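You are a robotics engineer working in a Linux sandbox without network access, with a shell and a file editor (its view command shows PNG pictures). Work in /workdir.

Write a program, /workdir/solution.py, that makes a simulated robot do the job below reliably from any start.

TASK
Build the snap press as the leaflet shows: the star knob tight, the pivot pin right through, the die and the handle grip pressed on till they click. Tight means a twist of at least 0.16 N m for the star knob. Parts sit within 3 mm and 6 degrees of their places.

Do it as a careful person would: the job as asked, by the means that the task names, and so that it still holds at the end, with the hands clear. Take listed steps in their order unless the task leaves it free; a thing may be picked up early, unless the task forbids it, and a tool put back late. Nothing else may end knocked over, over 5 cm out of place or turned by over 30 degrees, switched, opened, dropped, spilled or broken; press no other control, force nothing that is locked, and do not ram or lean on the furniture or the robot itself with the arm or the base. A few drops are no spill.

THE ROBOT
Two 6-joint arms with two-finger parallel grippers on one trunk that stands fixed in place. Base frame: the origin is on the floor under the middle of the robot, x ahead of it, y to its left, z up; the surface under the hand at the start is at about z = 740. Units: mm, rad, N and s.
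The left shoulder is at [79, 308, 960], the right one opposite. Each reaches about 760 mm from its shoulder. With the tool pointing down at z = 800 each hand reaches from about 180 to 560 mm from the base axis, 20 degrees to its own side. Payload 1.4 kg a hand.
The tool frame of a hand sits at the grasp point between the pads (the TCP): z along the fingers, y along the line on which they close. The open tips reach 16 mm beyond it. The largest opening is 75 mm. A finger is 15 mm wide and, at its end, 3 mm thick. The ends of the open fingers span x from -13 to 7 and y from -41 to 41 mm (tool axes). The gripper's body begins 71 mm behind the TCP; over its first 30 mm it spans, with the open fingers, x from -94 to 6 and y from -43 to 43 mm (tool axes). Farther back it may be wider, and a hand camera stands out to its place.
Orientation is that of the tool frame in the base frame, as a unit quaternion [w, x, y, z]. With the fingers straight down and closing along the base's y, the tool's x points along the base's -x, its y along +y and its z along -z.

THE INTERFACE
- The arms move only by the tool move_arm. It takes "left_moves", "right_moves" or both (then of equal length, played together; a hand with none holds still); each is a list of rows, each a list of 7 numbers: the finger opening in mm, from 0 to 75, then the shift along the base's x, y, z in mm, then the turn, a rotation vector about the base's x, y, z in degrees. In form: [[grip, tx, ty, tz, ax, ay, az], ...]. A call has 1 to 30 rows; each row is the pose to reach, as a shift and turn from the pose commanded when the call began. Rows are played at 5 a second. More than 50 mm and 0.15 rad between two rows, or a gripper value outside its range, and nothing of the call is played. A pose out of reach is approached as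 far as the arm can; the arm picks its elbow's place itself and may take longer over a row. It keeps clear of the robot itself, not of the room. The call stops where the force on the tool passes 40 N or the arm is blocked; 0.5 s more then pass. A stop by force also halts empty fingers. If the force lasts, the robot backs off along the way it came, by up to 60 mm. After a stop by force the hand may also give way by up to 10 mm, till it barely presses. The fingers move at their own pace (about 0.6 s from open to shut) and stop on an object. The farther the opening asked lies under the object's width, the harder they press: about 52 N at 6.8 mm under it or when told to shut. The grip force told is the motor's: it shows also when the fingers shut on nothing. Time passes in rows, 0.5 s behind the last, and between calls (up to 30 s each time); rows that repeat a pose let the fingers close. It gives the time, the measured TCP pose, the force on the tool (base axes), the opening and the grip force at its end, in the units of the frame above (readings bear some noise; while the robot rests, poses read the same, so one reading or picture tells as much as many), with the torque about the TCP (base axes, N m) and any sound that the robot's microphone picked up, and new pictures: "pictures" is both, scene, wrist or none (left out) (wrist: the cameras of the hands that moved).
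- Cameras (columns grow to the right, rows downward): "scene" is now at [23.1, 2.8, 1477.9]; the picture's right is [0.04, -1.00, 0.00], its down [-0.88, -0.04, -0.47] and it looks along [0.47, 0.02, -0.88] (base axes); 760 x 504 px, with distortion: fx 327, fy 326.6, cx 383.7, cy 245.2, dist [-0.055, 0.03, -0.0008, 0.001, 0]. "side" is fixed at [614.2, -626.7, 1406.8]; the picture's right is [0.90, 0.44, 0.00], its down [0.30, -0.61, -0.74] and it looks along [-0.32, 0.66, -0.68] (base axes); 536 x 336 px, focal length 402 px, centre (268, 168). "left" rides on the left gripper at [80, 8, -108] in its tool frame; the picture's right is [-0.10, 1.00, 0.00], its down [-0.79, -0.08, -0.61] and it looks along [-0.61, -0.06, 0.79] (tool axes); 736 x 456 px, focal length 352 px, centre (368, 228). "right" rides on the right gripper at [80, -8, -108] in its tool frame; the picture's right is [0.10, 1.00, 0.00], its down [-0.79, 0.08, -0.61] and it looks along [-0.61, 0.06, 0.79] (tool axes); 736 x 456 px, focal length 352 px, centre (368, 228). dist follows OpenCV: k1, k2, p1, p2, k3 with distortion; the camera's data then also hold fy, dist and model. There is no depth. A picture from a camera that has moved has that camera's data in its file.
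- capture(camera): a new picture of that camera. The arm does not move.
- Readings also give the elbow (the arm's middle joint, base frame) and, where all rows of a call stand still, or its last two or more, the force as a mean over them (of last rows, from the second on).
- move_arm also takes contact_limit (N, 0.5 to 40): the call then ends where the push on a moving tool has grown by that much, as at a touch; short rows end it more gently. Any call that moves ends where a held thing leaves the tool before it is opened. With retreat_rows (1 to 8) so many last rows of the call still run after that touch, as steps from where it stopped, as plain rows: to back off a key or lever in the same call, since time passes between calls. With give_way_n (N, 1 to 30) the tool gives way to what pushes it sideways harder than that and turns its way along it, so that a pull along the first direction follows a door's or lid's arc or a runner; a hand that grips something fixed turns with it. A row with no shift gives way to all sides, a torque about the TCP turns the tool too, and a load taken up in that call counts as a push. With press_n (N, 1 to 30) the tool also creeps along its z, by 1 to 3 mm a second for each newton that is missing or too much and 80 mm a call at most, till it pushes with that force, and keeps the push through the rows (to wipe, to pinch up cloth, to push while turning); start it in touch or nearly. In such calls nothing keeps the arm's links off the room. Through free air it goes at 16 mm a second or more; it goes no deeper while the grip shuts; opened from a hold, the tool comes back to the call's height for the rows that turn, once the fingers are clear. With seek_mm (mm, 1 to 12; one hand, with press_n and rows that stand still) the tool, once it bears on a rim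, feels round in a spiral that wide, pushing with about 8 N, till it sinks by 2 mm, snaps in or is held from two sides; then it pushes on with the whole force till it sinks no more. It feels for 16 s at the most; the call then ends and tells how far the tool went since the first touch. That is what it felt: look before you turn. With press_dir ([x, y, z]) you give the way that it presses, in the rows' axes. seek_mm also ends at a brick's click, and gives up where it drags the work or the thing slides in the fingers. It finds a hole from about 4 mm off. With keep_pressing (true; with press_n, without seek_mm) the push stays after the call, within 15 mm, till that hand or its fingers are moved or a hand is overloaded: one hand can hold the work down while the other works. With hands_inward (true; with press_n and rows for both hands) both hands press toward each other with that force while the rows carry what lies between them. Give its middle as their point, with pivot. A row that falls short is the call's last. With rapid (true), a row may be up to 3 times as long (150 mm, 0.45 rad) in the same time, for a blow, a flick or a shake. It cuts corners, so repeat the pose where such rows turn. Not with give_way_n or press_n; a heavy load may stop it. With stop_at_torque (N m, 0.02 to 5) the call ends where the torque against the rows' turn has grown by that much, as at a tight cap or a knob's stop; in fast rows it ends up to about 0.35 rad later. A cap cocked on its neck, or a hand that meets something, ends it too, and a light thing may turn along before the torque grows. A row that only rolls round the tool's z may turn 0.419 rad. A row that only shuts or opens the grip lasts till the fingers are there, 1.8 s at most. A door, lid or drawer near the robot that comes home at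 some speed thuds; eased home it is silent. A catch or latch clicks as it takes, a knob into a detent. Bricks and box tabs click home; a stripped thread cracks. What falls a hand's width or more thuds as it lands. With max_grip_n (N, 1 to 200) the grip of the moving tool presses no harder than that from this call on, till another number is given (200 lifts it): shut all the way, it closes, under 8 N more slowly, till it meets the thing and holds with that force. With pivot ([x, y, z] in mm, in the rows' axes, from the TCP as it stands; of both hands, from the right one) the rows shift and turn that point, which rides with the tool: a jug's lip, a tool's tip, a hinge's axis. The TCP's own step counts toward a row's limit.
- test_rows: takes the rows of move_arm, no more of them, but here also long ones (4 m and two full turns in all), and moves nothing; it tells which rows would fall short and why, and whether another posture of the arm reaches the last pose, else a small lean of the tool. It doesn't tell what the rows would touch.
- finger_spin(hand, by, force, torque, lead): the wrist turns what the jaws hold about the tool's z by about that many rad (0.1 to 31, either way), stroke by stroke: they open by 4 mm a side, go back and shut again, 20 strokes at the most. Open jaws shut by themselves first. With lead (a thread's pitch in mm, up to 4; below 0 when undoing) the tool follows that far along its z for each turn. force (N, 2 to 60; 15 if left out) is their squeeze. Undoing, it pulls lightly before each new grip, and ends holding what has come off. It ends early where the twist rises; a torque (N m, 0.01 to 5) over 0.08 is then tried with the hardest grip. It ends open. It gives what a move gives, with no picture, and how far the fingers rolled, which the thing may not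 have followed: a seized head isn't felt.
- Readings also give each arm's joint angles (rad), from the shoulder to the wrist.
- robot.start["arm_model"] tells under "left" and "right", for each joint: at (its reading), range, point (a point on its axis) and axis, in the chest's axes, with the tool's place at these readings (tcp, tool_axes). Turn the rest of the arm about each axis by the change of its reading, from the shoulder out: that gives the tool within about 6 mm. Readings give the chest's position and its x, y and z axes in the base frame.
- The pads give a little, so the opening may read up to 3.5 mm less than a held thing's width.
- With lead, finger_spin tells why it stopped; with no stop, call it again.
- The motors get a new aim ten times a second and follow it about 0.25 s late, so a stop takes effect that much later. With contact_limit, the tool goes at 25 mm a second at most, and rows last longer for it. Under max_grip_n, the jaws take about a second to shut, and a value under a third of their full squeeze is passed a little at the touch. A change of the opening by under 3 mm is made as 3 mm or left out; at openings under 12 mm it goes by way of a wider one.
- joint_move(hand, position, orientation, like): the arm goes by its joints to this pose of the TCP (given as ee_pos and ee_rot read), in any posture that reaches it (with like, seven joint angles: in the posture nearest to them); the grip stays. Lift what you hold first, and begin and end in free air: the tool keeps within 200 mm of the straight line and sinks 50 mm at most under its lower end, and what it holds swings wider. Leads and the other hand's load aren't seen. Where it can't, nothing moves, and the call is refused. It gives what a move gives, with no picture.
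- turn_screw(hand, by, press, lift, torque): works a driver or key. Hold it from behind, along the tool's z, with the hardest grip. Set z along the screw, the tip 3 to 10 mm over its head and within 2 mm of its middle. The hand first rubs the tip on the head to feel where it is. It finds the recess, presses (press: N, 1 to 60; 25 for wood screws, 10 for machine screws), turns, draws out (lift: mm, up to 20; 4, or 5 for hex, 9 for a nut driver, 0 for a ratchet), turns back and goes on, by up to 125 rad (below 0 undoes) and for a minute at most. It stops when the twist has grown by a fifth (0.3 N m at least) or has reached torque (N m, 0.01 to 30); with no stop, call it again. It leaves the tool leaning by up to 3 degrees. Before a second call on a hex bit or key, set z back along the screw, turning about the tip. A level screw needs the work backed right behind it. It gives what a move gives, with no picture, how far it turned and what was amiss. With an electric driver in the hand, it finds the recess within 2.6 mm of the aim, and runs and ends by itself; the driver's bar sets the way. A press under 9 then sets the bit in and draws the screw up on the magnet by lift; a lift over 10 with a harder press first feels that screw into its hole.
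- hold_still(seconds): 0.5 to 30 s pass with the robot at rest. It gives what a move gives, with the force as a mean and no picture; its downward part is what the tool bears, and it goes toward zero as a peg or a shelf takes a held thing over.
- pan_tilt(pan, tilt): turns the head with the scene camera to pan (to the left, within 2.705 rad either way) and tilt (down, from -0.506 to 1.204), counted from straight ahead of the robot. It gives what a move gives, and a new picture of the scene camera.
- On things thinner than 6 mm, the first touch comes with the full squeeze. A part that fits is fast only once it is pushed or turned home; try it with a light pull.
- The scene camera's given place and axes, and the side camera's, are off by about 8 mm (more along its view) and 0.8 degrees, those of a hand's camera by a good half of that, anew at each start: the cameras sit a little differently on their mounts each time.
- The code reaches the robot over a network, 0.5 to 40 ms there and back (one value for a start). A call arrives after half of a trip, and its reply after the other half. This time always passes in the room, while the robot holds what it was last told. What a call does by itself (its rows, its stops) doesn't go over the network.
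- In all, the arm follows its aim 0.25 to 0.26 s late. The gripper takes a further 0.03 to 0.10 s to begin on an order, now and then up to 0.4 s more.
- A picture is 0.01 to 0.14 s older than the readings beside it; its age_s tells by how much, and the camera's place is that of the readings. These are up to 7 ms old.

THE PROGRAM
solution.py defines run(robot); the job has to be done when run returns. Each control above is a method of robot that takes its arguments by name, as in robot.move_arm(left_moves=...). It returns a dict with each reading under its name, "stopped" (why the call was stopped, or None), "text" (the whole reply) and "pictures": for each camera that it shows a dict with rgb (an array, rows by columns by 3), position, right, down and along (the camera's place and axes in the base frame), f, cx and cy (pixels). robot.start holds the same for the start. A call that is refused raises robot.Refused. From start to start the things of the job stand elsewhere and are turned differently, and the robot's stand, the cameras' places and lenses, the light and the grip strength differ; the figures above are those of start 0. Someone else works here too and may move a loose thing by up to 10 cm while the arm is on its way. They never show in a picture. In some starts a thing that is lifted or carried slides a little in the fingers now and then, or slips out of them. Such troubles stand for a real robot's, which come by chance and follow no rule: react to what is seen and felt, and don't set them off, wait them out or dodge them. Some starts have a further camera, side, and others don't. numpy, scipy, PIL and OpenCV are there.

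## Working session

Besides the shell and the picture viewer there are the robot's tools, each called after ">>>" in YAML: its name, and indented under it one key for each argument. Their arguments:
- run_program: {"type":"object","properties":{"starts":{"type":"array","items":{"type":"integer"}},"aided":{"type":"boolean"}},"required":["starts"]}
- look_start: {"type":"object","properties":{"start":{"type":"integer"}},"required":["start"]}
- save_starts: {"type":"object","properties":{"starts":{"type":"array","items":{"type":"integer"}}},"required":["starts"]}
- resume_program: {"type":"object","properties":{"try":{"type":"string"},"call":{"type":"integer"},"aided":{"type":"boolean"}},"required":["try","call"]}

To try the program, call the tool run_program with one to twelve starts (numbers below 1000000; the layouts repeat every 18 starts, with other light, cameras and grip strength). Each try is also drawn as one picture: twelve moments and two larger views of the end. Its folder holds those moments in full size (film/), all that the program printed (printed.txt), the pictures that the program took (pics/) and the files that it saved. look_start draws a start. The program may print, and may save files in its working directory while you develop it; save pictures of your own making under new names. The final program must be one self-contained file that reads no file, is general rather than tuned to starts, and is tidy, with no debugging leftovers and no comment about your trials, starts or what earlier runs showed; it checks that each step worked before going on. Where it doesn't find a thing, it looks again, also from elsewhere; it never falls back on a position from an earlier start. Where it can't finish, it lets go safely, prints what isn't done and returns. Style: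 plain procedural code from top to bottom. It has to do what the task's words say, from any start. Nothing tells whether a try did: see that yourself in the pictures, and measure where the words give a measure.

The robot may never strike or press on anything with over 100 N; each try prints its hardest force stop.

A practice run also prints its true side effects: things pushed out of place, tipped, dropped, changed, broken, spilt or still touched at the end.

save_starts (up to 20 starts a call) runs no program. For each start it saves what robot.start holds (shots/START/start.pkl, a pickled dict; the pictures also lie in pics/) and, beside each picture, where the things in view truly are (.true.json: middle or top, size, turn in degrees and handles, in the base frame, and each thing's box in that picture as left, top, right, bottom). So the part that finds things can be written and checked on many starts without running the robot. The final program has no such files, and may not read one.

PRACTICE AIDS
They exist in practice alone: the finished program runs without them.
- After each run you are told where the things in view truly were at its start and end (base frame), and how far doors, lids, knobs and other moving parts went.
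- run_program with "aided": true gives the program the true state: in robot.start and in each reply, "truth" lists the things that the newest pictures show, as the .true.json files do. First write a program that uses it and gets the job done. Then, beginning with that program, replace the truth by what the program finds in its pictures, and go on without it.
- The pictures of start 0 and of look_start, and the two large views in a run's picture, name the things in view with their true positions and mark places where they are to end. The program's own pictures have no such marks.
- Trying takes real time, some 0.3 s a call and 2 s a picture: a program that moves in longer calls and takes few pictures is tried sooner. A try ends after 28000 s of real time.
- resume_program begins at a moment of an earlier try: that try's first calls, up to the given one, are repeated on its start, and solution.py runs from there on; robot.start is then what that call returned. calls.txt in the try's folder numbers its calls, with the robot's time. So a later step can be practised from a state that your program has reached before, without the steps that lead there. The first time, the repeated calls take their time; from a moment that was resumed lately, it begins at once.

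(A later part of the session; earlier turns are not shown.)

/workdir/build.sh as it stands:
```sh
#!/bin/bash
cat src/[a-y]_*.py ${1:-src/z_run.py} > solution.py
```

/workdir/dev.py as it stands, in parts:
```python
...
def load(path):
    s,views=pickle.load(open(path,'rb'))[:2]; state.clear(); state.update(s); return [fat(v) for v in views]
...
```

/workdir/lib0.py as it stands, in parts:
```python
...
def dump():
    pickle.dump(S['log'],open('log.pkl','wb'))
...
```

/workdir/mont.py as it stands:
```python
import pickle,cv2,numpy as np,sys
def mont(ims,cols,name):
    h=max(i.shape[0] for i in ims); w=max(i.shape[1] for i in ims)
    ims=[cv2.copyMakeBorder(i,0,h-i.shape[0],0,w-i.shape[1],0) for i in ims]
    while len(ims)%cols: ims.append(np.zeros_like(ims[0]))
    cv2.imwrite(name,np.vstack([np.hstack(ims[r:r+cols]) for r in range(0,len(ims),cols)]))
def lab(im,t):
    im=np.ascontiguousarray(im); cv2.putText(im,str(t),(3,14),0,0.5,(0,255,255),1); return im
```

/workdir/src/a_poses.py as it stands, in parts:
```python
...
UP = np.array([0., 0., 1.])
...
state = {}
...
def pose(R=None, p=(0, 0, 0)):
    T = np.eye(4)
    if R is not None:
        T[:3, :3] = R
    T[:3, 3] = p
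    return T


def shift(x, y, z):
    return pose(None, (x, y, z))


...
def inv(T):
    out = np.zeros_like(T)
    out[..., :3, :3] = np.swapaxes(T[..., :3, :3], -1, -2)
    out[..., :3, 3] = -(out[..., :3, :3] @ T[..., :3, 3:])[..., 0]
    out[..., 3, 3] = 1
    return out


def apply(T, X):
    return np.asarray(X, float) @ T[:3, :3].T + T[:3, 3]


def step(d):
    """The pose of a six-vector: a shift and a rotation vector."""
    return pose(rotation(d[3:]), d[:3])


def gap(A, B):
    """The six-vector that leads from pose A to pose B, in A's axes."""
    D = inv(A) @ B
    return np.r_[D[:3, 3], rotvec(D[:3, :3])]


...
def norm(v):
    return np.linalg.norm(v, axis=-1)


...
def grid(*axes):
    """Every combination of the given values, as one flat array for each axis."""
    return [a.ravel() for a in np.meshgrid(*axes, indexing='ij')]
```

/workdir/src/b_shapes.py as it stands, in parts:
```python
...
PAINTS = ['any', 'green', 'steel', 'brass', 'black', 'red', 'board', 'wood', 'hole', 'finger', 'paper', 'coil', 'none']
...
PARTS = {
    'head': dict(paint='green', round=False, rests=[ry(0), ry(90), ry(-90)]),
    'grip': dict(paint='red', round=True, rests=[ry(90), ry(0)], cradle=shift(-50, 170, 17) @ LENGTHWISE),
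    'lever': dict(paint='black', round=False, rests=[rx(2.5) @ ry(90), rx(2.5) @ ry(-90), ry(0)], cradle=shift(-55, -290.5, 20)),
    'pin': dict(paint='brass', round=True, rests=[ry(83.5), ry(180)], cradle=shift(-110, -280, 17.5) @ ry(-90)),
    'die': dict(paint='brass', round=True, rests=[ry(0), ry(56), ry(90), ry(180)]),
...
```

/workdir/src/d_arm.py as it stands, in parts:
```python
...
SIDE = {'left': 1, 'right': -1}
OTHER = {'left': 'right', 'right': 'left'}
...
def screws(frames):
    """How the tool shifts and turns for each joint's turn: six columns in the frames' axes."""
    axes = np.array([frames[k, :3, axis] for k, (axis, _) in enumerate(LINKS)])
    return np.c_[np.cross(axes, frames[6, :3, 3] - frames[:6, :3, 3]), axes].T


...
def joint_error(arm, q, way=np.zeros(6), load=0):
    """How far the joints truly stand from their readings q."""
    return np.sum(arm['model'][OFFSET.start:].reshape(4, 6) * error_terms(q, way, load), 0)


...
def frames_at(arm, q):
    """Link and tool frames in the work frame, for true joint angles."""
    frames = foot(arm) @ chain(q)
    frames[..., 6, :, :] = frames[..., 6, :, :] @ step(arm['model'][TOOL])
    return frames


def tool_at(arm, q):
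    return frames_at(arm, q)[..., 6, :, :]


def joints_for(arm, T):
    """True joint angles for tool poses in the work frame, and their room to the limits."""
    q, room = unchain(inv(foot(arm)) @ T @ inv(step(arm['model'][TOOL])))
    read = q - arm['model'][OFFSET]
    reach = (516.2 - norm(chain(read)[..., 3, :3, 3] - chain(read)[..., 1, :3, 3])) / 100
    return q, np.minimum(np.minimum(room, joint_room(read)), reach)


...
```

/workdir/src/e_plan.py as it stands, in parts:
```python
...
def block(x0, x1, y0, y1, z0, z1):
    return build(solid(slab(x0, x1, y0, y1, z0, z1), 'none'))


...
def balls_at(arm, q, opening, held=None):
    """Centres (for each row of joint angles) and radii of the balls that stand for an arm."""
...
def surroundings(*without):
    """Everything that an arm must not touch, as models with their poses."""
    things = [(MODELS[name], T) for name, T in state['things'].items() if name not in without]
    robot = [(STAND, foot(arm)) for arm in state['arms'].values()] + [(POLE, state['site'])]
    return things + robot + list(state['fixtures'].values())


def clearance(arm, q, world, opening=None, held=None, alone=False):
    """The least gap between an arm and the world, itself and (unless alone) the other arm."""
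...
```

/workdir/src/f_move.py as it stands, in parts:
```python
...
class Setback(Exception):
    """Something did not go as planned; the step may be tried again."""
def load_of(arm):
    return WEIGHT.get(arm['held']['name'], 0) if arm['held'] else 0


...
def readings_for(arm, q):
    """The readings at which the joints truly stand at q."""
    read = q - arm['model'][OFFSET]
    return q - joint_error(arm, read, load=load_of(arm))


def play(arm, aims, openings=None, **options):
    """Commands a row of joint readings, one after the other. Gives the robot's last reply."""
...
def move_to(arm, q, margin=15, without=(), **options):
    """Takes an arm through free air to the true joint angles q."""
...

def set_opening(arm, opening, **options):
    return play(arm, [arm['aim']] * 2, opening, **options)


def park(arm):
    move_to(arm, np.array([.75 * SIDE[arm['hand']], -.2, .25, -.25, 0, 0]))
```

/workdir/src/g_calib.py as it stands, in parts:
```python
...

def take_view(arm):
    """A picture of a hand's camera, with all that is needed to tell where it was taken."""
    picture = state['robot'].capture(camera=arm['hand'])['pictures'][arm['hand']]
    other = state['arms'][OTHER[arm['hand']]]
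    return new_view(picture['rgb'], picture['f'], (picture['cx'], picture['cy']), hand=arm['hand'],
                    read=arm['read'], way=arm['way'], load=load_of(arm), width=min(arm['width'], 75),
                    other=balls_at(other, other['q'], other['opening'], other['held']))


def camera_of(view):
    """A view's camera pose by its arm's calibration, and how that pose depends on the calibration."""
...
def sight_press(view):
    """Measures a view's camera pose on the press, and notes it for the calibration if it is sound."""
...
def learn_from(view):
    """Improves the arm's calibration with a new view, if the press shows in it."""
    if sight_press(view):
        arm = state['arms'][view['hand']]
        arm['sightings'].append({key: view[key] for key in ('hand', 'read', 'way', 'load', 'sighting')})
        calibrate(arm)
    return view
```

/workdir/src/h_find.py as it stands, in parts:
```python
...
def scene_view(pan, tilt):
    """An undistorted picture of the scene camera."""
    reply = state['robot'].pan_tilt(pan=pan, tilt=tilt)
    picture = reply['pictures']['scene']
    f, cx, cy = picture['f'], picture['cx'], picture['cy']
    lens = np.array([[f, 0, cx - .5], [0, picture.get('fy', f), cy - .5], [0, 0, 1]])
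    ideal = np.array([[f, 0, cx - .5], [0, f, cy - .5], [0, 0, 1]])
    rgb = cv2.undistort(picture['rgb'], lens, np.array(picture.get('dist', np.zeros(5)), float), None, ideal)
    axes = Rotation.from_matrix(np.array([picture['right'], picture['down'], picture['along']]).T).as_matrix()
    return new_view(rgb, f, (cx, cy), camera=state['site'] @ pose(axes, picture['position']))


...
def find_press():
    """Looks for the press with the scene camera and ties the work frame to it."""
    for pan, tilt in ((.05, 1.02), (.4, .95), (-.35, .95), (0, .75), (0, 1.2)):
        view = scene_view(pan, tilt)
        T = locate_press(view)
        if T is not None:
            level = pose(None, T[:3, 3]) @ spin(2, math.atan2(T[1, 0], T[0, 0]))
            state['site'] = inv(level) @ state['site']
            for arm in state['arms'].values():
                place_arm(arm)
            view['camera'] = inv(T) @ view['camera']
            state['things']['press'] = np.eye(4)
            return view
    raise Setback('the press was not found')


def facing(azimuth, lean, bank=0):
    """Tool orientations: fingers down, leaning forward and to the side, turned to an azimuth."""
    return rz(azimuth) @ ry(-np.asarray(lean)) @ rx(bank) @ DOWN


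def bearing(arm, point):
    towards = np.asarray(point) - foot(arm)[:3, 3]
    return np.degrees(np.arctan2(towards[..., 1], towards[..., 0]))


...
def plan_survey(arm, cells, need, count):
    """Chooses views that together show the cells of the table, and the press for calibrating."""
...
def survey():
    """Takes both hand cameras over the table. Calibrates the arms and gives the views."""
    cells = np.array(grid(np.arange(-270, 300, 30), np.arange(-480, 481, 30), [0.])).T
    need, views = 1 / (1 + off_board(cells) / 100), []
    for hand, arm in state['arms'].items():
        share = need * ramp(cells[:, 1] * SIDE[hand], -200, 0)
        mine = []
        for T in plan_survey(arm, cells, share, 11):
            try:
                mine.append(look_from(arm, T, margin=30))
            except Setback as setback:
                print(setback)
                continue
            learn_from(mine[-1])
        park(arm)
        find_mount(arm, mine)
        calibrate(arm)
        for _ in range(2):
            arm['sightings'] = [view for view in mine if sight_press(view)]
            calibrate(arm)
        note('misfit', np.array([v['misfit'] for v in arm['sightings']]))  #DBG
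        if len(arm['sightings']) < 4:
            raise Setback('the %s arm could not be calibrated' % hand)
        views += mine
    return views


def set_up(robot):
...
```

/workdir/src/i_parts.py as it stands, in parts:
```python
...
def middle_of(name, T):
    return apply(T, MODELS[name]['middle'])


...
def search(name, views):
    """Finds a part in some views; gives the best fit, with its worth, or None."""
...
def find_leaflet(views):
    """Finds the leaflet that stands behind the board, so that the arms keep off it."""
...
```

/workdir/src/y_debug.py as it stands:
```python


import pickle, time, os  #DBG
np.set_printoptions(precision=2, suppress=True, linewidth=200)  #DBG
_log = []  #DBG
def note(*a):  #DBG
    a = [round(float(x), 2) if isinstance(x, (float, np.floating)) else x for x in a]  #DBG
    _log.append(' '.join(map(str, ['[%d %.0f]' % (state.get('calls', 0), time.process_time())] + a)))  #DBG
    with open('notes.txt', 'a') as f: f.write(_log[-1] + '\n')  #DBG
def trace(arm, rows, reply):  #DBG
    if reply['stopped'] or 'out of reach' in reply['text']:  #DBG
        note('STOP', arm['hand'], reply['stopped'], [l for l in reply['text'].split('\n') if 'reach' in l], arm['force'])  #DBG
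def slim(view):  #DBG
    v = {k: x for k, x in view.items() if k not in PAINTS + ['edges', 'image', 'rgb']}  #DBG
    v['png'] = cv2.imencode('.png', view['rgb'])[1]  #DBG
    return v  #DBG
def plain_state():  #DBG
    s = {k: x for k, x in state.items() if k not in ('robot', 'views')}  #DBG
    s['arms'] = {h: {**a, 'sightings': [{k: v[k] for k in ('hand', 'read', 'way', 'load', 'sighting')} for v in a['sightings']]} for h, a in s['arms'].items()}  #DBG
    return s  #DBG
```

>>> run_program:
  starts: [3,4]

```text
start 3: the program ran to its end; ended at 486 s after 344 calls; force stops 0; side effects: none; picture: runs/012_start3/film.png
truly, at the start (base frame, mm): press head middle [521.0, -291.0, 792.0], turned -90.0 degrees; return spring middle [305.0, 113.0, 759.0], turned -7.0 degrees; press ram middle [299.0, 50.0, 794.0], turned -144.0 degrees; press lever middle [430.0, -237.0, 769.0], turned 76.0 degrees; pivot pin middle [350.0, -280.0, 767.0], turned -90.0 degrees; lower die middle [366.0, 316.0, 761.0], turned -179.0 degrees; star knob middle [264.0, -138.0, 756.0], turned -76.0 degrees; handle grip middle [435.0, 220.0, 766.0], turned 177.0 degrees; snap press work board middle [435.0, 0.0, 759.0], turned -90.0 degrees; snap press base middle [485.0, 2.0, 814.0], turned -90.0 degrees
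truly, at the end (base frame, mm): press head middle [521.0, -291.0, 792.0], turned -90.0 degrees; return spring middle [305.0, 113.0, 759.0], turned -7.0 degrees; press ram middle [299.0, 50.0, 794.0], turned -144.0 degrees; press lever middle [430.0, -237.0, 769.0], turned 76.0 degrees; pivot pin middle [350.0, -280.0, 767.0], turned -90.0 degrees; lower die middle [366.0, 316.0, 761.0], turned -179.0 degrees; star knob middle [264.0, -138.0, 756.0], turned -76.0 degrees; handle grip middle [435.0, 220.0, 766.0], turned 177.0 degrees; coiled strap middle [361.0, 581.0, 749.0], turned 90.0 degrees; folded orange pouch middle [460.0, 565.0, 749.0], turned -96.0 degrees; pink mailer right inner wall middle [410.0, 706.0, 741.0], turned to 0.0 degrees (shut 90.0, open 0.0); pink mailer right wall top middle [410.0, 740.0, 741.0], turned to 0.0 degrees (shut 90.0, open 0.0); pink mailer right front ear middle [324.0, 783.0, 741.0], turned to -0.0 degrees (shut 90.0, open 0.0)
truly, parts that move: pink mailer right inner wall turns from 90 (shut) to 0 (open) degrees: 0 at the start, 0 to 0 on the way, 0 at the end; pink mailer right wall top turns from 90 (shut) to 0 (open) degrees: 0 at the start, 0 to 0 on the way, 0 at the end; pink mailer right front ear turns from 90 (shut) to 0 (open) degrees: -0 at the start, -0 to -0 on the way, -0 at the end

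start 4: the program ran to its end; ended at 474 s after 344 calls; force stops 0; side effects: none; picture: runs/012_start4/film.png
truly, at the start (base frame, mm): press head middle [572.0, -143.0, 792.0], turned -99.0 degrees; return spring middle [303.0, 2.0, 759.0], turned -112.0 degrees; press ram middle [519.0, 298.0, 794.0], turned -19.0 degrees; press lever middle [430.0, -237.0, 769.0], turned 71.0 degrees; pivot pin middle [350.0, -280.0, 767.0], turned -90.0 degrees; lower die middle [362.0, 314.0, 761.0], turned -107.0 degrees; star knob middle [381.0, -223.0, 760.0], turned -46.0 degrees; handle grip middle [435.0, 220.0, 766.0], turned 177.0 degrees; snap press work board middle [435.0, 0.0, 759.0], turned -90.0 degrees; snap press base middle [485.0, 2.0, 814.0], turned -90.0 degrees
truly, at the end (base frame, mm): press head middle [572.0, -143.0, 792.0], turned -99.0 degrees; return spring middle [303.0, 2.0, 759.0], turned -112.0 degrees; press ram middle [519.0, 298.0, 794.0], turned -19.0 degrees; press lever middle [430.0, -237.0, 769.0], turned 71.0 degrees; pivot pin middle [350.0, -280.0, 767.0], turned -90.0 degrees; lower die middle [362.0, 314.0, 761.0], turned -107.0 degrees; star knob middle [381.0, -223.0, 760.0], turned -46.0 degrees; handle grip middle [435.0, 220.0, 766.0], turned 177.0 degrees; coiled strap middle [361.0, 581.0, 749.0], turned 90.0 degrees; folded orange pouch middle [460.0, 565.0, 749.0], turned -96.0 degrees; pink mailer right inner wall middle [410.0, 706.0, 741.0], turned to 0.0 degrees (shut 90.0, open 0.0); pink mailer right wall top middle [410.0, 740.0, 741.0], turned to 0.0 degrees (shut 90.0, open 0.0); pink mailer right front ear middle [324.0, 783.0, 741.0], turned to -0.0 degrees (shut 90.0, open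 0.0)
truly, parts that move: pink mailer right front ear turns from 90 (shut) to 0 (open) degrees: -0 at the start, -0 to -0 on the way, -0 at the end; pink mailer right inner wall turns from 90 (shut) to 0 (open) degrees: 0 at the start, 0 to 0 on the way, 0 at the end; pink mailer right wall top turns from 90 (shut) to 0 (open) degrees: 0 at the start, 0 to 0 on the way, 0 at the end
```

```bash
cd /workdir && cat > t13.py <<'E'
import pickle,numpy as np,cv2
np.set_printoptions(precision=1,suppress=True,linewidth=200)
im=np.full((900,1800,3),255,np.uint8)
for i,(s,h) in enumerate([(3,'right'),(3,'left'),(4,'right')]):
    st,tr=pickle.load(open(f'runs/012_start{s}/servo.pkl','rb'))[h]
    for j in range(6):
        P=np.array([[j*300+150+d*4500,i*300+150-(r[j]-np.mean([x[1][j] for x in st]))*4500] for d,r in st]).astype(np.int32)
        cv2.line(im,(j*300+15,i*300+285),(j*300+285,i*300+15),(200,200,200)); cv2.polylines(im,[P],False,(255,0,0),1)
        for p in P: cv2.circle(im,tuple(p.tolist()),2,(0,0,255),-1)
        cv2.putText(im,'j%d mean %.1f'%(j+1,1000*np.mean([x[1][j] for x in st])),(j*300+5,i*300+15),0,.5,(0,0,0))
cv2.imwrite('v/a.png',im)
for mode in range(3):
    E=np.array([e for s in (3,4) for h in ('right','left') for m,e in pickle.load(open(f'runs/012_start{s}/servo.pkl','rb'))[h][1] if m==mode])*1000
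    print(mode); print(np.sqrt((E**2).mean(0)))
E
python3 t13.py
```

```text
0
[[3.5 6.  6.  6.2 3.1 3.3]
 [1.7 2.7 3.7 3.7 2.7 1.6]
 [1.4 2.6 4.9 5.1 2.  1.6]
 [1.3 3.  4.7 3.9 1.8 2.6]
 [1.1 2.6 4.1 3.8 1.9 2.2]]
1
[[1.9 3.3 5.5 4.6 2.2 1.9]
 [2.7 3.8 5.7 5.8 2.8 2.6]
 [2.6 3.7 5.1 4.9 3.1 2.3]]
2
[[1.7 3.9 5.  4.3 1.8 1.8]
 [2.4 5.1 7.1 4.3 2.2 2.8]
 [3.4 3.7 5.2 4.7 2.7 2.2]]
```

View /workdir/v/a.png

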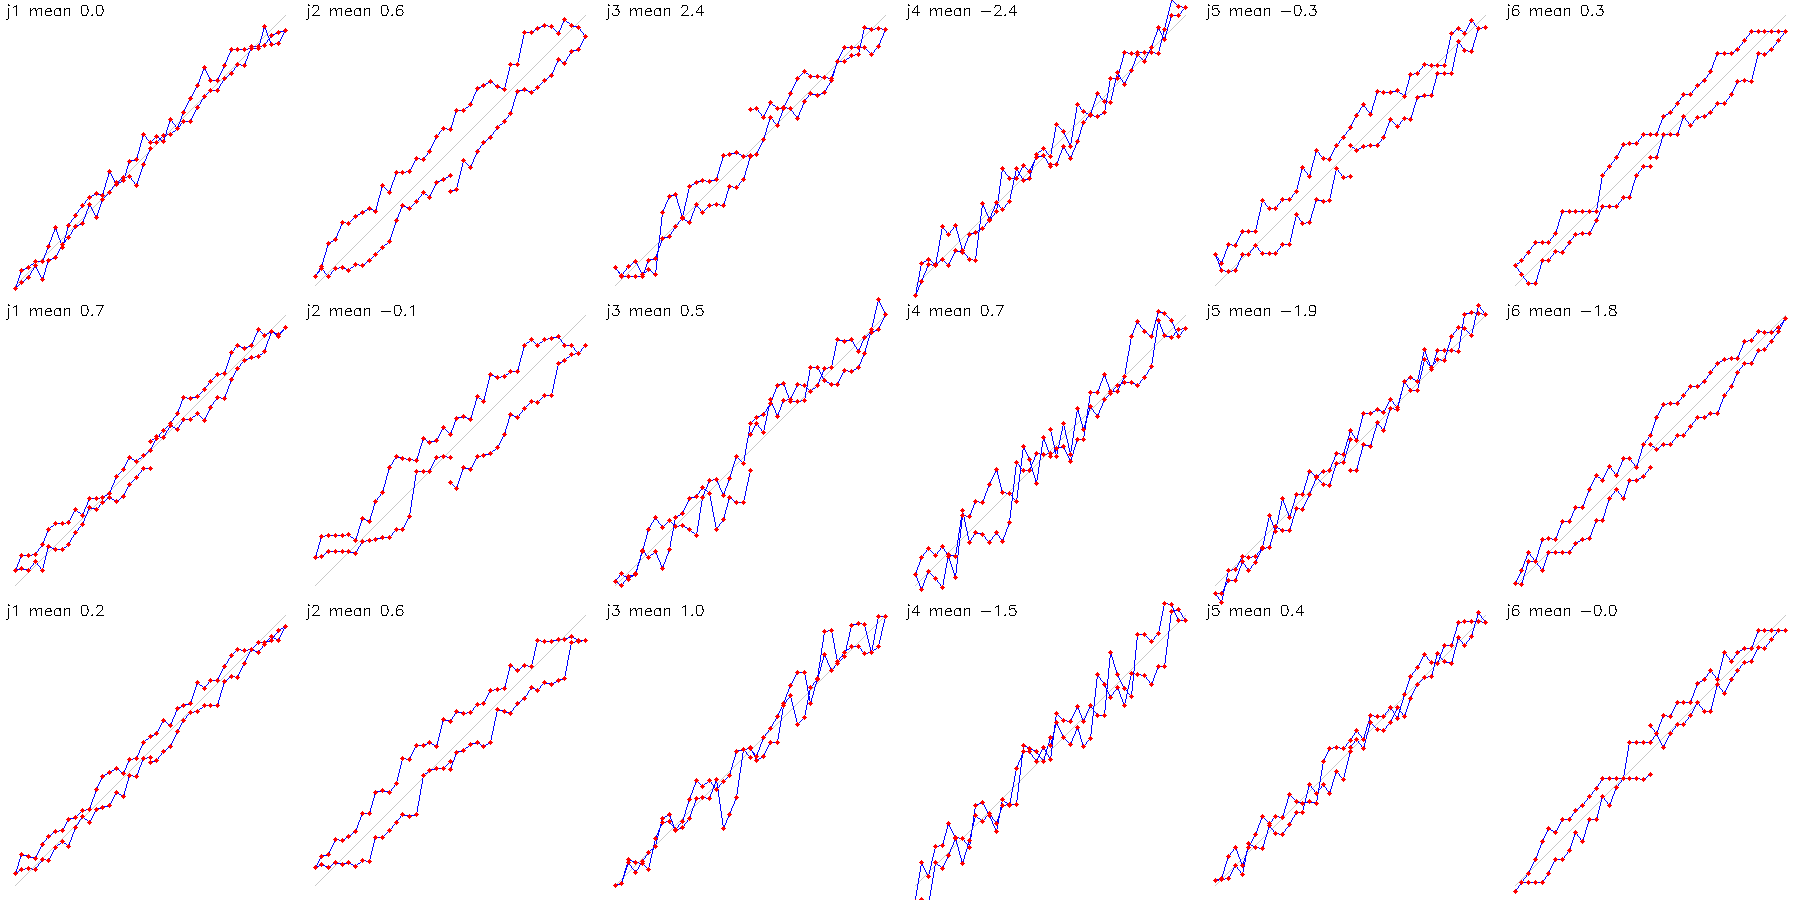

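```bash
cd /workdir && cat > t13.py <<'E'
from dev import *
set_up(type('R',(),{'start':pickle.load(open('shots/3/start.pkl','rb'))})())
J={}
for hand in ('right','left'):
    arm=state['arms'][hand]; T = pose(None, (470, -60 * -SIDE[hand], 190)) @ facing(-20 * SIDE[hand], 35); q,room=joints_for(arm,T); J[hand]=screws(frames_at(arm,q)); print(q)
for mode in range(3):
    E=np.array([np.array(e)@J[h].T for s in (3,4) for h in ('right','left') for m,e in pickle.load(open(f'runs/012_start{s}/servo.pkl','rb'))[h][1] if m==mode])*[1,1,1,57,57,57]
    print(mode); print(np.sqrt((E**2).mean(0)))
D=[];C=[]
for s in (3,4):
    for h in ('right','left'):
        st=pickle.load(open(f'runs/012_start{s}/servo.pkl','rb'))[h][0]; e=np.array([r-d for d,r in st])[26:60]; D.append(e-e.mean(0)); C.append(D[-1]@J[h].T)
        print(h,(e.mean(0)*1000), np.round(C[-1][:14,:3].T,1))
D=np.vstack(D);C=np.vstack(C)
print(D.std(0)*1000,C.std(0)*[1,1,1,57,57,57]); print(np.corrcoef(D.T)); print([np.corrcoef(D[1:,j],D[:-1,j])[0,1].round(2) for j in range(6)])
E
python3 t13.py
```

```text
[ 0.56  0.41 -0.01 -1.   -0.12 -0.17]
[-0.56  0.41 -0.01 -1.    0.12  0.17]
0
[[1.15 1.39 2.41 0.26 0.27 0.21]
 [0.72 0.72 1.53 0.16 0.24 0.11]
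 [0.66 0.6  1.19 0.13 0.14 0.1 ]
 [0.78 0.6  1.35 0.14 0.18 0.14]
 [0.61 0.48 1.18 0.11 0.15 0.12]]
1
[[0.81 0.93 1.23 0.14 0.19 0.12]
 [1.   1.18 1.54 0.16 0.28 0.14]
 [0.95 1.17 1.53 0.19 0.19 0.18]]
2
[[0.96 0.95 1.14 0.12 0.17 0.11]
 [1.4  1.12 1.42 0.15 0.19 0.13]
 [1.22 1.2  1.9  0.17 0.18 0.15]]
right [ 1.72  6.26  3.96 -2.02  3.54  4.08] [[ 0.5  0.  -0.2 -0.5  0.4 -0.7 -0.9 -0.6 -0.3 -0.1  0.2  0.4  0.7 -0.1]
 [-1.1 -0.2  0.8 -0.3 -0.9 -0.4  1.3  0.6  0.2 -0.3 -1.   0.5 -0.5  0.5]
 [-0.5 -0.5 -0.1 -1.5  0.8 -0.6  1.  -0.1 -0.8 -0.6 -0.6 -0.   0.6  0.3]]
left [ 2.78  5.37  1.39  2.17 -0.73  1.64] [[ 0.1  0.4  0.1  0.8  0.  -0.4 -0.1 -0.4 -0.5  0.3 -0.5  0.6 -0.1 -0.9]
 [-0.3  1.1  0.6 -0.4 -0.4  0.4  0.2 -0.6  0.7  0.8  0.7 -0.4  0.3 -0.2]
 [ 1.9  2.   0.5  0.3  0.9 -0.4  0.9  0.1 -1.6 -0.5 -2.3  0.6 -0.6 -1.4]]
right [ 2.68  5.41  2.45 -0.19  1.73  2.8 ] [[-0.2 -0.6 -0.3 -1.2  0.4 -0.2  0.6 -0.4 -0.5  0.3 -0.6  0.4 -0.2 -0.2]
 [-0.7 -0.4  0.3 -0.4 -0.4 -0.2 -0.3 -0.2 -1.1 -0.2 -0.  -0.3  0.   0.1]
 [ 0.7 -0.   0.2 -1.4  1.   0.7  0.7 -0.5 -1.1  0.6  0.1  0.7  0.2 -0.1]]
left [2.13 6.28 1.2  3.09 1.38 2.99] [[ 0.3  0.6  0.2 -0.3 -0.2 -0.3  0.2 -0.4 -0.4 -0.8 -0.4 -0.5 -0.4  0.9]
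 [ 0.3  0.9  0.8  1.1  1.4 -0.8 -0.1 -0.1 -0.9 -0.4 -0.7 -0.7 -0.1 -0.8]
 [ 0.9  1.6  0.5 -0.1 -1.1  0.5  0.4  0.4  0.1 -1.2 -0.2 -0.4 -0.2  0.1]]
[1.47 1.97 3.26 3.7  2.27 1.69] [0.47 0.64 0.83 0.12 0.16 0.11]
[[ 1.   -0.1   0.01 -0.01 -0.51 -0.15]
 [-0.1   1.   -0.6   0.57 -0.05  0.02]
 [ 0.01 -0.6   1.   -0.82  0.02  0.15]
 [-0.01  0.57 -0.82  1.    0.03 -0.04]
 [-0.51 -0.05  0.02  0.03  1.    0.14]
 [-0.15  0.02  0.15 -0.04  0.14  1.  ]]
[np.float64(0.22), np.float64(0.42), np.float64(0.53), np.float64(0.24), np.float64(0.24), np.float64(0.43)]
```

```bash
cd /workdir && python3 - <<'E'
s=open('src/f_move.py').read()
s=s.replace('''def set_opening(''','''def commanded(arm):
    """The pose that the tool has been told to take."""
    return tool_at(arm, arm['aim'] + joint_error(arm, arm['aim'], load=load_of(arm)))


def follow(arm, poses, **options):
    """Commands the tool through poses, one row each."""
    q, room = joints_for(arm, np.array(poses))
    if room.min() < -.02:
        raise Setback('the %s arm does not reach far enough' % arm['hand'])
    return play(arm, [readings_for(arm, angles) for angles in q], **options)


def glide(arm, T, pace=10, **options):
    """Commands the tool along a straight line to pose T."""
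    start = commanded(arm)
    way = gap(start, T)
    rows = int(max(norm(way[:3]) / pace, norm(way[3:]) / .1)) + 1
    return follow(arm, [start @ step(way * k / rows) for k in range(1, rows + 1)], **options)


def settle(arm, T, within=1.):
    """Makes up for what the soft joints leave between the tool and pose T."""
    for _ in range(5):
        miss = gap(arm['T'], T)
        if norm(miss[:3]) < within and norm(miss[3:]) < within * .01:
            break
        glide(arm, commanded(arm) @ step(.8 * miss))


def set_opening(''')
open('src/f_move.py','w').write(s)
s=open('src/g_calib.py').read()
s=s.replace("""    other = state['arms'][OTHER[arm['hand']]]
    return new_view""","""    return new_view""")
s=s.replace("other=balls_at(other, other['q'], other['opening'], other['held']))","arms=arms_as_balls(OTHER[arm['hand']]))")
s=s.replace('''def take_view(''','''def arms_as_balls(*hands):
    return [balls_at(arm, arm['q'], arm['opening']) for arm in map(state['arms'].get, hands)]


def take_view(''')
open('src/g_calib.py','w').write(s)
s=open('src/h_find.py').read()
s=s.replace("camera=state['site'] @ pose(axes, picture['position']))","camera=state['site'] @ pose(axes, picture['position']), arms=arms_as_balls(*SIDE))")
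s=s.replace("""            view['camera'] = inv(T) @ view['camera']
""","""            view.update(camera=inv(T) @ view['camera'], arms=arms_as_balls(*SIDE))
""")
s=s.replace("plan_survey(arm, cells, share, 11)","plan_survey(arm, cells, share, 13)")
s=s.replace("np.arange(-480, 481, 30), [0.])).T","np.arange(-480, 481, 30), [0., 70.])).T")
open('src/h_find.py','w').write(s)
s=open('src/y_debug.py').read()
s=s.replace("if k not in PAINTS + ['edges', 'image', 'rgb']}","if isinstance(k, str) and k not in PAINTS + ['edges', 'image', 'rgb', 'contrast']}")
s=s.replace("""def trace(arm, rows, reply):  #DBG
""","""def trace(arm, rows, reply):  #DBG
    state['calls'] = state.get('calls', 0) + 1  #DBG
""")
s=s.replace("arm['force'])  #DBG","arm['force'], arm['read'])  #DBG")
open('src/y_debug.py','w').write(s)
E
cat > body.py <<'E'

def run(robot):
    set_up(robot)
    state['fixtures']['unseen'] = block(200, 2000, -2000, 2000, 0, 140), np.eye(4)
    for arm in state['arms'].values():
        park(arm)
    scene = find_press()
    state['fixtures']['unseen'] = block(-300, 2000, -2000, 2000, 0, 125), np.eye(4)
    state['things']['leaflet'] = find_leaflet([scene])
    views = [scene] + survey()
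    pickle.dump((plain_state(), [slim(v) for v in views]), open('survey.pkl', 'wb'))
    for name in PARTS:
        found = search(name, views)
        state['things'][name] = found['T']
        note(name, found['worth'], middle_of(name, found['T']))
    del state['fixtures']['unseen']
    for hand, lean in (('left', 0), ('left', 35), ('right', 0), ('right', 35)):
        arm = state['arms'][hand]
        spots = np.array(grid(np.arange(-150, -40, 20), np.arange(0, 200, 20) * SIDE[hand], [0.])).T
        T = np.array([pose(None, p + UP * 25) @ facing(bearing(arm, p), lean) for p in spots])
        q, room = joints_for(arm, T)
        gaps = clearance(arm, q, [w for w in surroundings() if w is not state['fixtures']['table']], 0)
        k = np.argmax(np.minimum(gaps, 25) + 100 * np.minimum(room, .15) - norm(spots) * .02)
        T = T[k]
        note(hand, lean, spots[k], gaps[k], room[k])
        move_to(arm, joints_for(arm, shift(0, 0, 50) @ T)[0])
        learn_from(take_view(arm))
        set_opening(arm, 0)
        glide(arm, T); settle(arm, T)
        start = commanded(arm)
        for d in list(range(0, 34, 2)):
            reply = glide(arm, shift(0, 0, -d) @ start)
            tip = apply(arm['T'], [[5, 0, 13.8], [-5.5, 0, 13.8]])[:, 2].min()
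            note('  ', d, 'tip', tip, 'xy', arm['T'][:2, 3] - T[:2, 3], 'F', arm['force'], 'M', arm['moment'], reply['stopped'])
            if reply['stopped'] or arm['force'][2] > 28:
                break
        view = take_view(arm)
        if sight_press(view): note('  seen', gap(camera_of(view)[0] @ inv(arm['mount']), view['sighting'][0] @ inv(arm['mount'])) * [1, 1, 1, 57, 57, 57])
        print(reply['text'])
        glide(arm, shift(0, 0, 50) @ T)
        set_opening(arm, 75)
        if lean: park(arm)
E
./build.sh body.py
```

```text
(no output)
```

>>> run_program:
  starts: [22,25]

```text
start 22: the program crashed; ended at 108 s after 57 calls; force stops 0; side effects: none; picture: runs/013_start22/film.png
truly, at the start (base frame, mm): press head middle [572.0, -143.0, 792.0], turned -99.0 degrees; return spring middle [303.0, 2.0, 759.0], turned -112.0 degrees; press ram middle [519.0, 298.0, 794.0], turned -19.0 degrees; press lever middle [430.0, -237.0, 769.0], turned 71.0 degrees; pivot pin middle [350.0, -280.0, 767.0], turned -90.0 degrees; lower die middle [362.0, 314.0, 761.0], turned -107.0 degrees; star knob middle [381.0, -223.0, 760.0], turned -46.0 degrees; handle grip middle [435.0, 220.0, 766.0], turned 177.0 degrees; snap press work board middle [435.0, 0.0, 759.0], turned -90.0 degrees; snap press base middle [485.0, 3.0, 814.0], turned -90.0 degrees
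truly, at the end (base frame, mm): press head middle [572.0, -143.0, 792.0], turned -99.0 degrees; return spring middle [303.0, 2.0, 759.0], turned -112.0 degrees; press ram middle [519.0, 298.0, 794.0], turned -19.0 degrees; press lever middle [430.0, -237.0, 769.0], turned 71.0 degrees; pivot pin middle [350.0, -280.0, 767.0], turned -90.0 degrees; lower die middle [362.0, 314.0, 761.0], turned -107.0 degrees; star knob middle [381.0, -223.0, 760.0], turned -46.0 degrees; handle grip middle [435.0, 220.0, 766.0], turned 177.0 degrees; coiled strap middle [360.0, 581.0, 749.0], turned 90.0 degrees; folded orange pouch middle [460.0, 565.0, 749.0], turned -96.0 degrees; pink mailer right inner wall middle [410.0, 707.0, 741.0], turned to 0.0 degrees (shut 90.0, open 0.0); pink mailer right wall top middle [410.0, 740.0, 741.0], turned to 0.0 degrees (shut 90.0, open 0.0); pink mailer right front ear middle [324.0, 783.0, 741.0], turned to -0.0 degrees (shut 90.0, open 0.0)
truly, parts that move: pink mailer right inner wall turns from 90 (shut) to 0 (open) degrees: 0 at the start, 0 to 0 on the way, 0 at the end; pink mailer right front ear turns from 90 (shut) to 0 (open) degrees: -0 at the start, -0 to -0 on the way, -0 at the end; pink mailer right wall top turns from 90 (shut) to 0 (open) degrees: 0 at the start, 0 to 0 on the way, 0 at the end; pink mailer right outer wall turns from 90 (shut) to 0 (open) degrees: -0 at the start, -0 to -0 on the way, -0 at the end
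Traceback (most recent call last):
  File "solution.py", line 1512, in run
    state['things'][name] = found['T']
                            ~~~~~^^^^^
TypeError: 'NoneType' object is not subscriptable

start 25: the program crashed; ended at 109 s after 57 calls; force stops 0; side effects: none; picture: runs/013_start25/film.png
truly, at the start (base frame, mm): press head middle [563.0, -268.0, 792.0], turned -53.0 degrees; return spring middle [358.0, 97.0, 759.0], turned 57.0 degrees; press ram middle [385.0, 177.0, 794.0], turned -143.0 degrees; press lever middle [430.0, -187.0, 769.0], turned 72.0 degrees; pivot pin middle [350.0, -230.0, 767.0], turned -90.0 degrees; lower die middle [278.0, 357.0, 752.0], turned -162.0 degrees; star knob middle [277.0, -205.0, 751.0], turned -124.0 degrees; handle grip middle [435.0, 270.0, 766.0], turned 178.0 degrees; snap press work board middle [435.0, 50.0, 759.0], turned -90.0 degrees; snap press base middle [485.0, 52.0, 814.0], turned -90.0 degrees
truly, at the end (base frame, mm): press head middle [563.0, -268.0, 792.0], turned -53.0 degrees; return spring middle [358.0, 97.0, 759.0], turned 57.0 degrees; press ram middle [385.0, 177.0, 794.0], turned -143.0 degrees; press lever middle [430.0, -187.0, 769.0], turned 72.0 degrees; pivot pin middle [350.0, -230.0, 767.0], turned -90.0 degrees; lower die middle [278.0, 357.0, 752.0], turned -162.0 degrees; star knob middle [277.0, -205.0, 751.0], turned -124.0 degrees; handle grip middle [435.0, 270.0, 766.0], turned 178.0 degrees; coiled strap middle [361.0, 631.0, 749.0], turned 90.0 degrees; folded orange pouch middle [460.0, 615.0, 749.0], turned -96.0 degrees
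truly, parts that move: pink mailer right inner wall turns from 90 (shut) to 0 (open) degrees: 0 at the start, 0 to 0 on the way, 0 at the end; pink mailer right wall top turns from 90 (shut) to 0 (open) degrees: 0 at the start, 0 to 0 on the way, 0 at the end
Traceback (most recent call last):
  File "solution.py", line 1512, in run
    state['things'][name] = found['T']
                            ~~~~~^^^^^
TypeError: 'NoneType' object is not subscriptable
```

```bash
cd /workdir && python3 - <<'E'
s=open('body.py').read()
s=s.replace("    del state['fixtures']['unseen']\n","").replace("    for name in PARTS:\n","    del state['fixtures']['unseen']\n    for name in PARTS:\n")
open('body.py','w').write(s)
E
./build.sh body.py
```

```text
(no output)
```

>>> run_program:
  starts: [22,25]

```text
start 22: the program ran to its end; ended at 237 s after 164 calls; force stops 0; side effects: none; picture: runs/014_start22/film.png
truly, at the start (base frame, mm): press head middle [572.0, -143.0, 792.0], turned -99.0 degrees; return spring middle [303.0, 2.0, 759.0], turned -112.0 degrees; press ram middle [519.0, 298.0, 794.0], turned -19.0 degrees; press lever middle [430.0, -237.0, 769.0], turned 71.0 degrees; pivot pin middle [350.0, -280.0, 767.0], turned -90.0 degrees; lower die middle [362.0, 314.0, 761.0], turned -107.0 degrees; star knob middle [381.0, -223.0, 760.0], turned -46.0 degrees; handle grip middle [435.0, 220.0, 766.0], turned 177.0 degrees; snap press work board middle [435.0, 0.0, 759.0], turned -90.0 degrees; snap press base middle [485.0, 3.0, 814.0], turned -90.0 degrees
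truly, at the end (base frame, mm): press head middle [572.0, -143.0, 792.0], turned -99.0 degrees; return spring middle [303.0, 2.0, 759.0], turned -112.0 degrees; press ram middle [519.0, 298.0, 794.0], turned -19.0 degrees; press lever middle [430.0, -237.0, 769.0], turned 71.0 degrees; pivot pin middle [350.0, -280.0, 767.0], turned -90.0 degrees; lower die middle [362.0, 314.0, 761.0], turned -107.0 degrees; star knob middle [381.0, -223.0, 760.0], turned -46.0 degrees; handle grip middle [435.0, 220.0, 766.0], turned 177.0 degrees; coiled strap middle [360.0, 581.0, 749.0], turned 90.0 degrees; folded orange pouch middle [460.0, 565.0, 749.0], turned -96.0 degrees; pink mailer right inner wall middle [410.0, 707.0, 741.0], turned to 0.0 degrees (shut 90.0, open 0.0); pink mailer right wall top middle [410.0, 740.0, 741.0], turned to 0.0 degrees (shut 90.0, open 0.0); pink mailer right front ear middle [324.0, 783.0, 741.0], turned to -0.0 degrees (shut 90.0, open 0.0)
truly, parts that move: pink mailer right inner wall turns from 90 (shut) to 0 (open) degrees: 0 at the start, 0 to 0 on the way, 0 at the end; pink mailer right front ear turns from 90 (shut) to 0 (open) degrees: -0 at the start, -0 to -0 on the way, -0 at the end; pink mailer right wall top turns from 90 (shut) to 0 (open) degrees: 0 at the start, 0 to 0 on the way, 0 at the end; pink mailer right outer wall turns from 90 (shut) to 0 (open) degrees: -0 at the start, -0 to -0 on the way, -0 at the end
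[0.0, 1.0, 0.0], [-0.0002, 0.0, 1.0]]
head pan, tilt: [0.051, 1.021]
t: 173.2
left_ee_pos: [403.3, -13.1, 767.5]
left_ee_rot: [0.31, 0.347, 0.878, -0.118]
left_contact_force: [-3.9, 3.1, 9.0]
left_moment: [0.08, 0.06, 0.0]
left_grip_width: 0.0
left_grasp_force: 40.0
left_joint angles: [0.742, 0.651, 0.0, 2.0, -0.185, 1.573, -0.01]
left_elbow: [193.1, 179.0, 1169.8]
right_ee_pos: [225.1, -461.1, 1027.0]
right_ee_rot: [0.114, 0.353, 0.927, -0.061]
right_contact_force: [0.9, 0.5, -0.3]
right_moment: [0.01, 0.0, 0.0]
right_grip_width: 75.0
right_grasp_force: 0.1
right_joint angles: [-0.747, -0.209, 0.0, 1.812, 1.281, 1.6, -0.024]
right_elbow: [35.1, -275.9, 1218.2]
left joints allow a turn about the tool's z of: [2.094, -2.094]
chest position: [-0.1, 0.0, 960.0]
chest axes: [[1.0, 0.0, 0.0002], [0.0, 1.0, 0.0], [-0.0002, 0.0, 1.0]]
head pan, tilt: [0.051, 1.021]
t: 206.1
left_ee_pos: [221.1, 454.7, 1023.4]
left_ee_rot: [0.096, -0.356, 0.928, 0.048]
left_contact_force: [-0.5, 0.0, -0.8]
left_moment: [0.05, -0.03, 0.01]
left_grip_width: 75.0
left_grasp_force: 0.2
left_joint angles: [-0.749, -0.197, 0.0, 1.815, 1.311, 1.588, -0.017]
left_elbow: [37.1, 277.9, 1218.9]
right_ee_pos: [395.2, 15.1, 767.0]
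right_ee_rot: [0.033, -0.382, 0.923, 0.005]
right_contact_force: [1.0, 0.5, 7.0]
right_moment: [-0.06, 0.05, 0.0]
right_grip_width: 0.0
right_grasp_force: 43.0
right_joint angles: [0.763, 1.052, 0.0, 1.086, 0.937, 1.585, -0.023]
right_elbow: [240.1, -128.1, 1091.1]
right joints allow a turn about the tool's z of: [2.094, -2.094]
chest position: [-0.1, 0.0, 960.0]
chest axes: [[1.0, 0.0, 0.0001], [0.0, 1.0, 0.0], [-0.0001, 0.0, 1.0]]
head pan, tilt: [0.051, 1.021]
t: 227.9
left_ee_pos: [221.2, 454.7, 1023.5]
left_ee_rot: [0.096, -0.356, 0.928, 0.048]
left_contact_force: [1.5, 0.1, 0.0]
left_moment: [0.01, 0.01, -0.01]
left_grip_width: 75.0
left_grasp_force: 0.1
left_joint angles: [-0.749, -0.199, 0.0, 1.815, 1.311, 1.588, -0.017]
left_elbow: [36.1, 278.0, 1219.1]
right_ee_pos: [402.4, 20.1, 773.3]
right_ee_rot: [0.331, -0.35, 0.868, 0.122]
right_contact_force: [-3.5, -3.9, 9.9]
right_moment: [-0.13, 0.06, -0.03]
right_grip_width: 0.0
right_grasp_force: 43.0
right_joint angles: [0.759, 0.635, 0.0, 2.025, -0.239, 1.588, -0.014]
right_elbow: [188.0, -178.1, 1172.0]
right joints allow a turn about the tool's z of: [2.094, -2.094]
chest position: [-0.2, 0.0, 960.0]
chest axes: [[1.0, 0.0, 0.0002], [0.0, 1.0, 0.0001], [-0.0002, -0.0001, 1.0]]
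head pan, tilt: [0.051, 1.021]

start 25: the program ran to its end; ended at 242 s after 162 calls; force stops 0; side effects: none; picture: runs/014_start25/film.png
truly, at the start (base frame, mm): press head middle [563.0, -268.0, 792.0], turned -53.0 degrees; return spring middle [358.0, 97.0, 759.0], turned 57.0 degrees; press ram middle [385.0, 177.0, 794.0], turned -143.0 degrees; press lever middle [430.0, -187.0, 769.0], turned 72.0 degrees; pivot pin middle [350.0, -230.0, 767.0], turned -90.0 degrees; lower die middle [278.0, 357.0, 752.0], turned -162.0 degrees; star knob middle [277.0, -205.0, 751.0], turned -124.0 degrees; handle grip middle [435.0, 270.0, 766.0], turned 178.0 degrees; snap press work board middle [435.0, 50.0, 759.0], turned -90.0 degrees; snap press base middle [485.0, 52.0, 814.0], turned -90.0 degrees
truly, at the end (base frame, mm): press head middle [563.0, -268.0, 792.0], turned -53.0 degrees; return spring middle [358.0, 97.0, 759.0], turned 57.0 degrees; press ram middle [385.0, 177.0, 794.0], turned -143.0 degrees; press lever middle [430.0, -187.0, 769.0], turned 73.0 degrees; pivot pin middle [350.0, -230.0, 767.0], turned -90.0 degrees; lower die middle [278.0, 357.0, 752.0], turned -162.0 degrees; star knob middle [277.0, -205.0, 751.0], turned -124.0 degrees; handle grip middle [435.0, 270.0, 766.0], turned 177.0 degrees; coiled strap middle [361.0, 631.0, 749.0], turned 90.0 degrees; folded orange pouch middle [460.0, 615.0, 749.0], turned -96.0 degrees; pink mailer right inner wall middle [410.0, 756.0, 741.0], turned to 0.0 degrees (shut 90.0, open 0.0)
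truly, parts that move: pink mailer right inner wall turns from 90 (shut) to 0 (open) degrees: 0 at the start, 0 to 0 on the way, 0 at the end; pink mailer right wall top turns from 90 (shut) to 0 (open) degrees: 0 at the start, 0 to 0 on the way, 0 at the end
], [0.0, 1.0, 0.0], [-0.0001, 0.0, 1.0]]
head pan, tilt: [0.052, 1.018]
t: 175.9
left_ee_pos: [406.5, 33.7, 771.3]
left_ee_rot: [0.338, 0.339, 0.872, -0.102]
left_contact_force: [-3.3, 1.8, 8.5]
left_moment: [0.01, 0.06, 0.01]
left_grip_width: 0.0
left_grasp_force: 38.6
left_joint angles: [0.663, 0.562, 0.0, 2.182, -0.325, 1.569, -0.079]
left_elbow: [186.9, 201.0, 1182.8]
right_ee_pos: [241.7, -470.3, 1023.2]
right_ee_rot: [0.142, 0.342, 0.926, -0.067]
right_contact_force: [-0.5, 0.7, -0.1]
right_moment: [0.0, -0.03, 0.02]
right_grip_width: 74.9
right_grasp_force: 0.0
right_joint angles: [-0.735, -0.195, 0.0, 1.82, 1.201, 1.588, -0.03]
right_elbow: [37.0, -279.0, 1219.1]
left joints allow a turn about the tool's z of: [1.92, -2.094]
chest position: [-0.0, -0.1, 959.9]
chest axes: [[1.0, 0.0, 0.0002], [0.0, 1.0, 0.0], [-0.0002, 0.0, 1.0]]
head pan, tilt: [0.052, 1.018]
t: 208.1
left_ee_pos: [223.8, 459.6, 1020.4]
left_ee_rot: [0.107, -0.327, 0.937, 0.053]
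left_contact_force: [-0.5, -0.3, -0.3]
left_moment: [0.03, 0.0, -0.01]
left_grip_width: 74.9
left_grasp_force: 0.1
left_joint angles: [-0.749, -0.204, 0.0, 1.833, 1.274, 1.581, -0.079]
left_elbow: [36.1, 277.0, 1218.8]
right_ee_pos: [387.3, 76.8, 768.8]
right_ee_rot: [0.057, -0.432, 0.9, 0.022]
right_contact_force: [-3.4, -2.6, 7.1]
right_moment: [-0.09, 0.12, -0.02]
right_grip_width: 0.0
right_grasp_force: 38.2
right_joint angles: [0.86, 1.189, 0.0, 0.805, 1.025, 1.578, -0.035]
right_elbow: [233.1, -99.0, 1058.0]
right joints allow a turn about the tool's z of: [2.094, -2.094]
chest position: [-0.0, -0.1, 959.9]
chest axes: [[1.0, 0.0, 0.0001], [0.0, 1.0, 0.0], [-0.0001, 0.0, 1.0]]
head pan, tilt: [0.052, 1.018]
t: 231.9
left_ee_pos: [223.8, 459.8, 1020.8]
left_ee_rot: [0.108, -0.328, 0.937, 0.053]
left_contact_force: [0.4, -0.4, -0.9]
left_moment: [0.05, 0.0, 0.03]
left_grip_width: 74.9
left_grasp_force: 0.0
left_joint angles: [-0.75, -0.204, 0.0, 1.831, 1.274, 1.581, -0.079]
left_elbow: [35.1, 277.2, 1218.8]
right_ee_pos: [394.3, 77.2, 786.8]
right_ee_rot: [0.353, -0.392, 0.836, 0.152]
right_contact_force: [-0.2, 0.2, 5.1]
right_moment: [-0.1, 0.09, -0.07]
right_grip_width: 0.0
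right_grasp_force: 42.7
right_joint angles: [0.85, 0.679, 0.0, 1.915, -0.241, 1.573, -0.03]
right_elbow: [182.9, -160.1, 1165.1]
right joints allow a turn about the tool's z of: [2.094, -2.094]
chest position: [0.1, -0.1, 959.9]
chest axes: [[1.0, 0.0, 0.0001], [0.0, 1.0, 0.0], [-0.0001, 0.0, 1.0]]
head pan, tilt: [0.052, 1.018]
```

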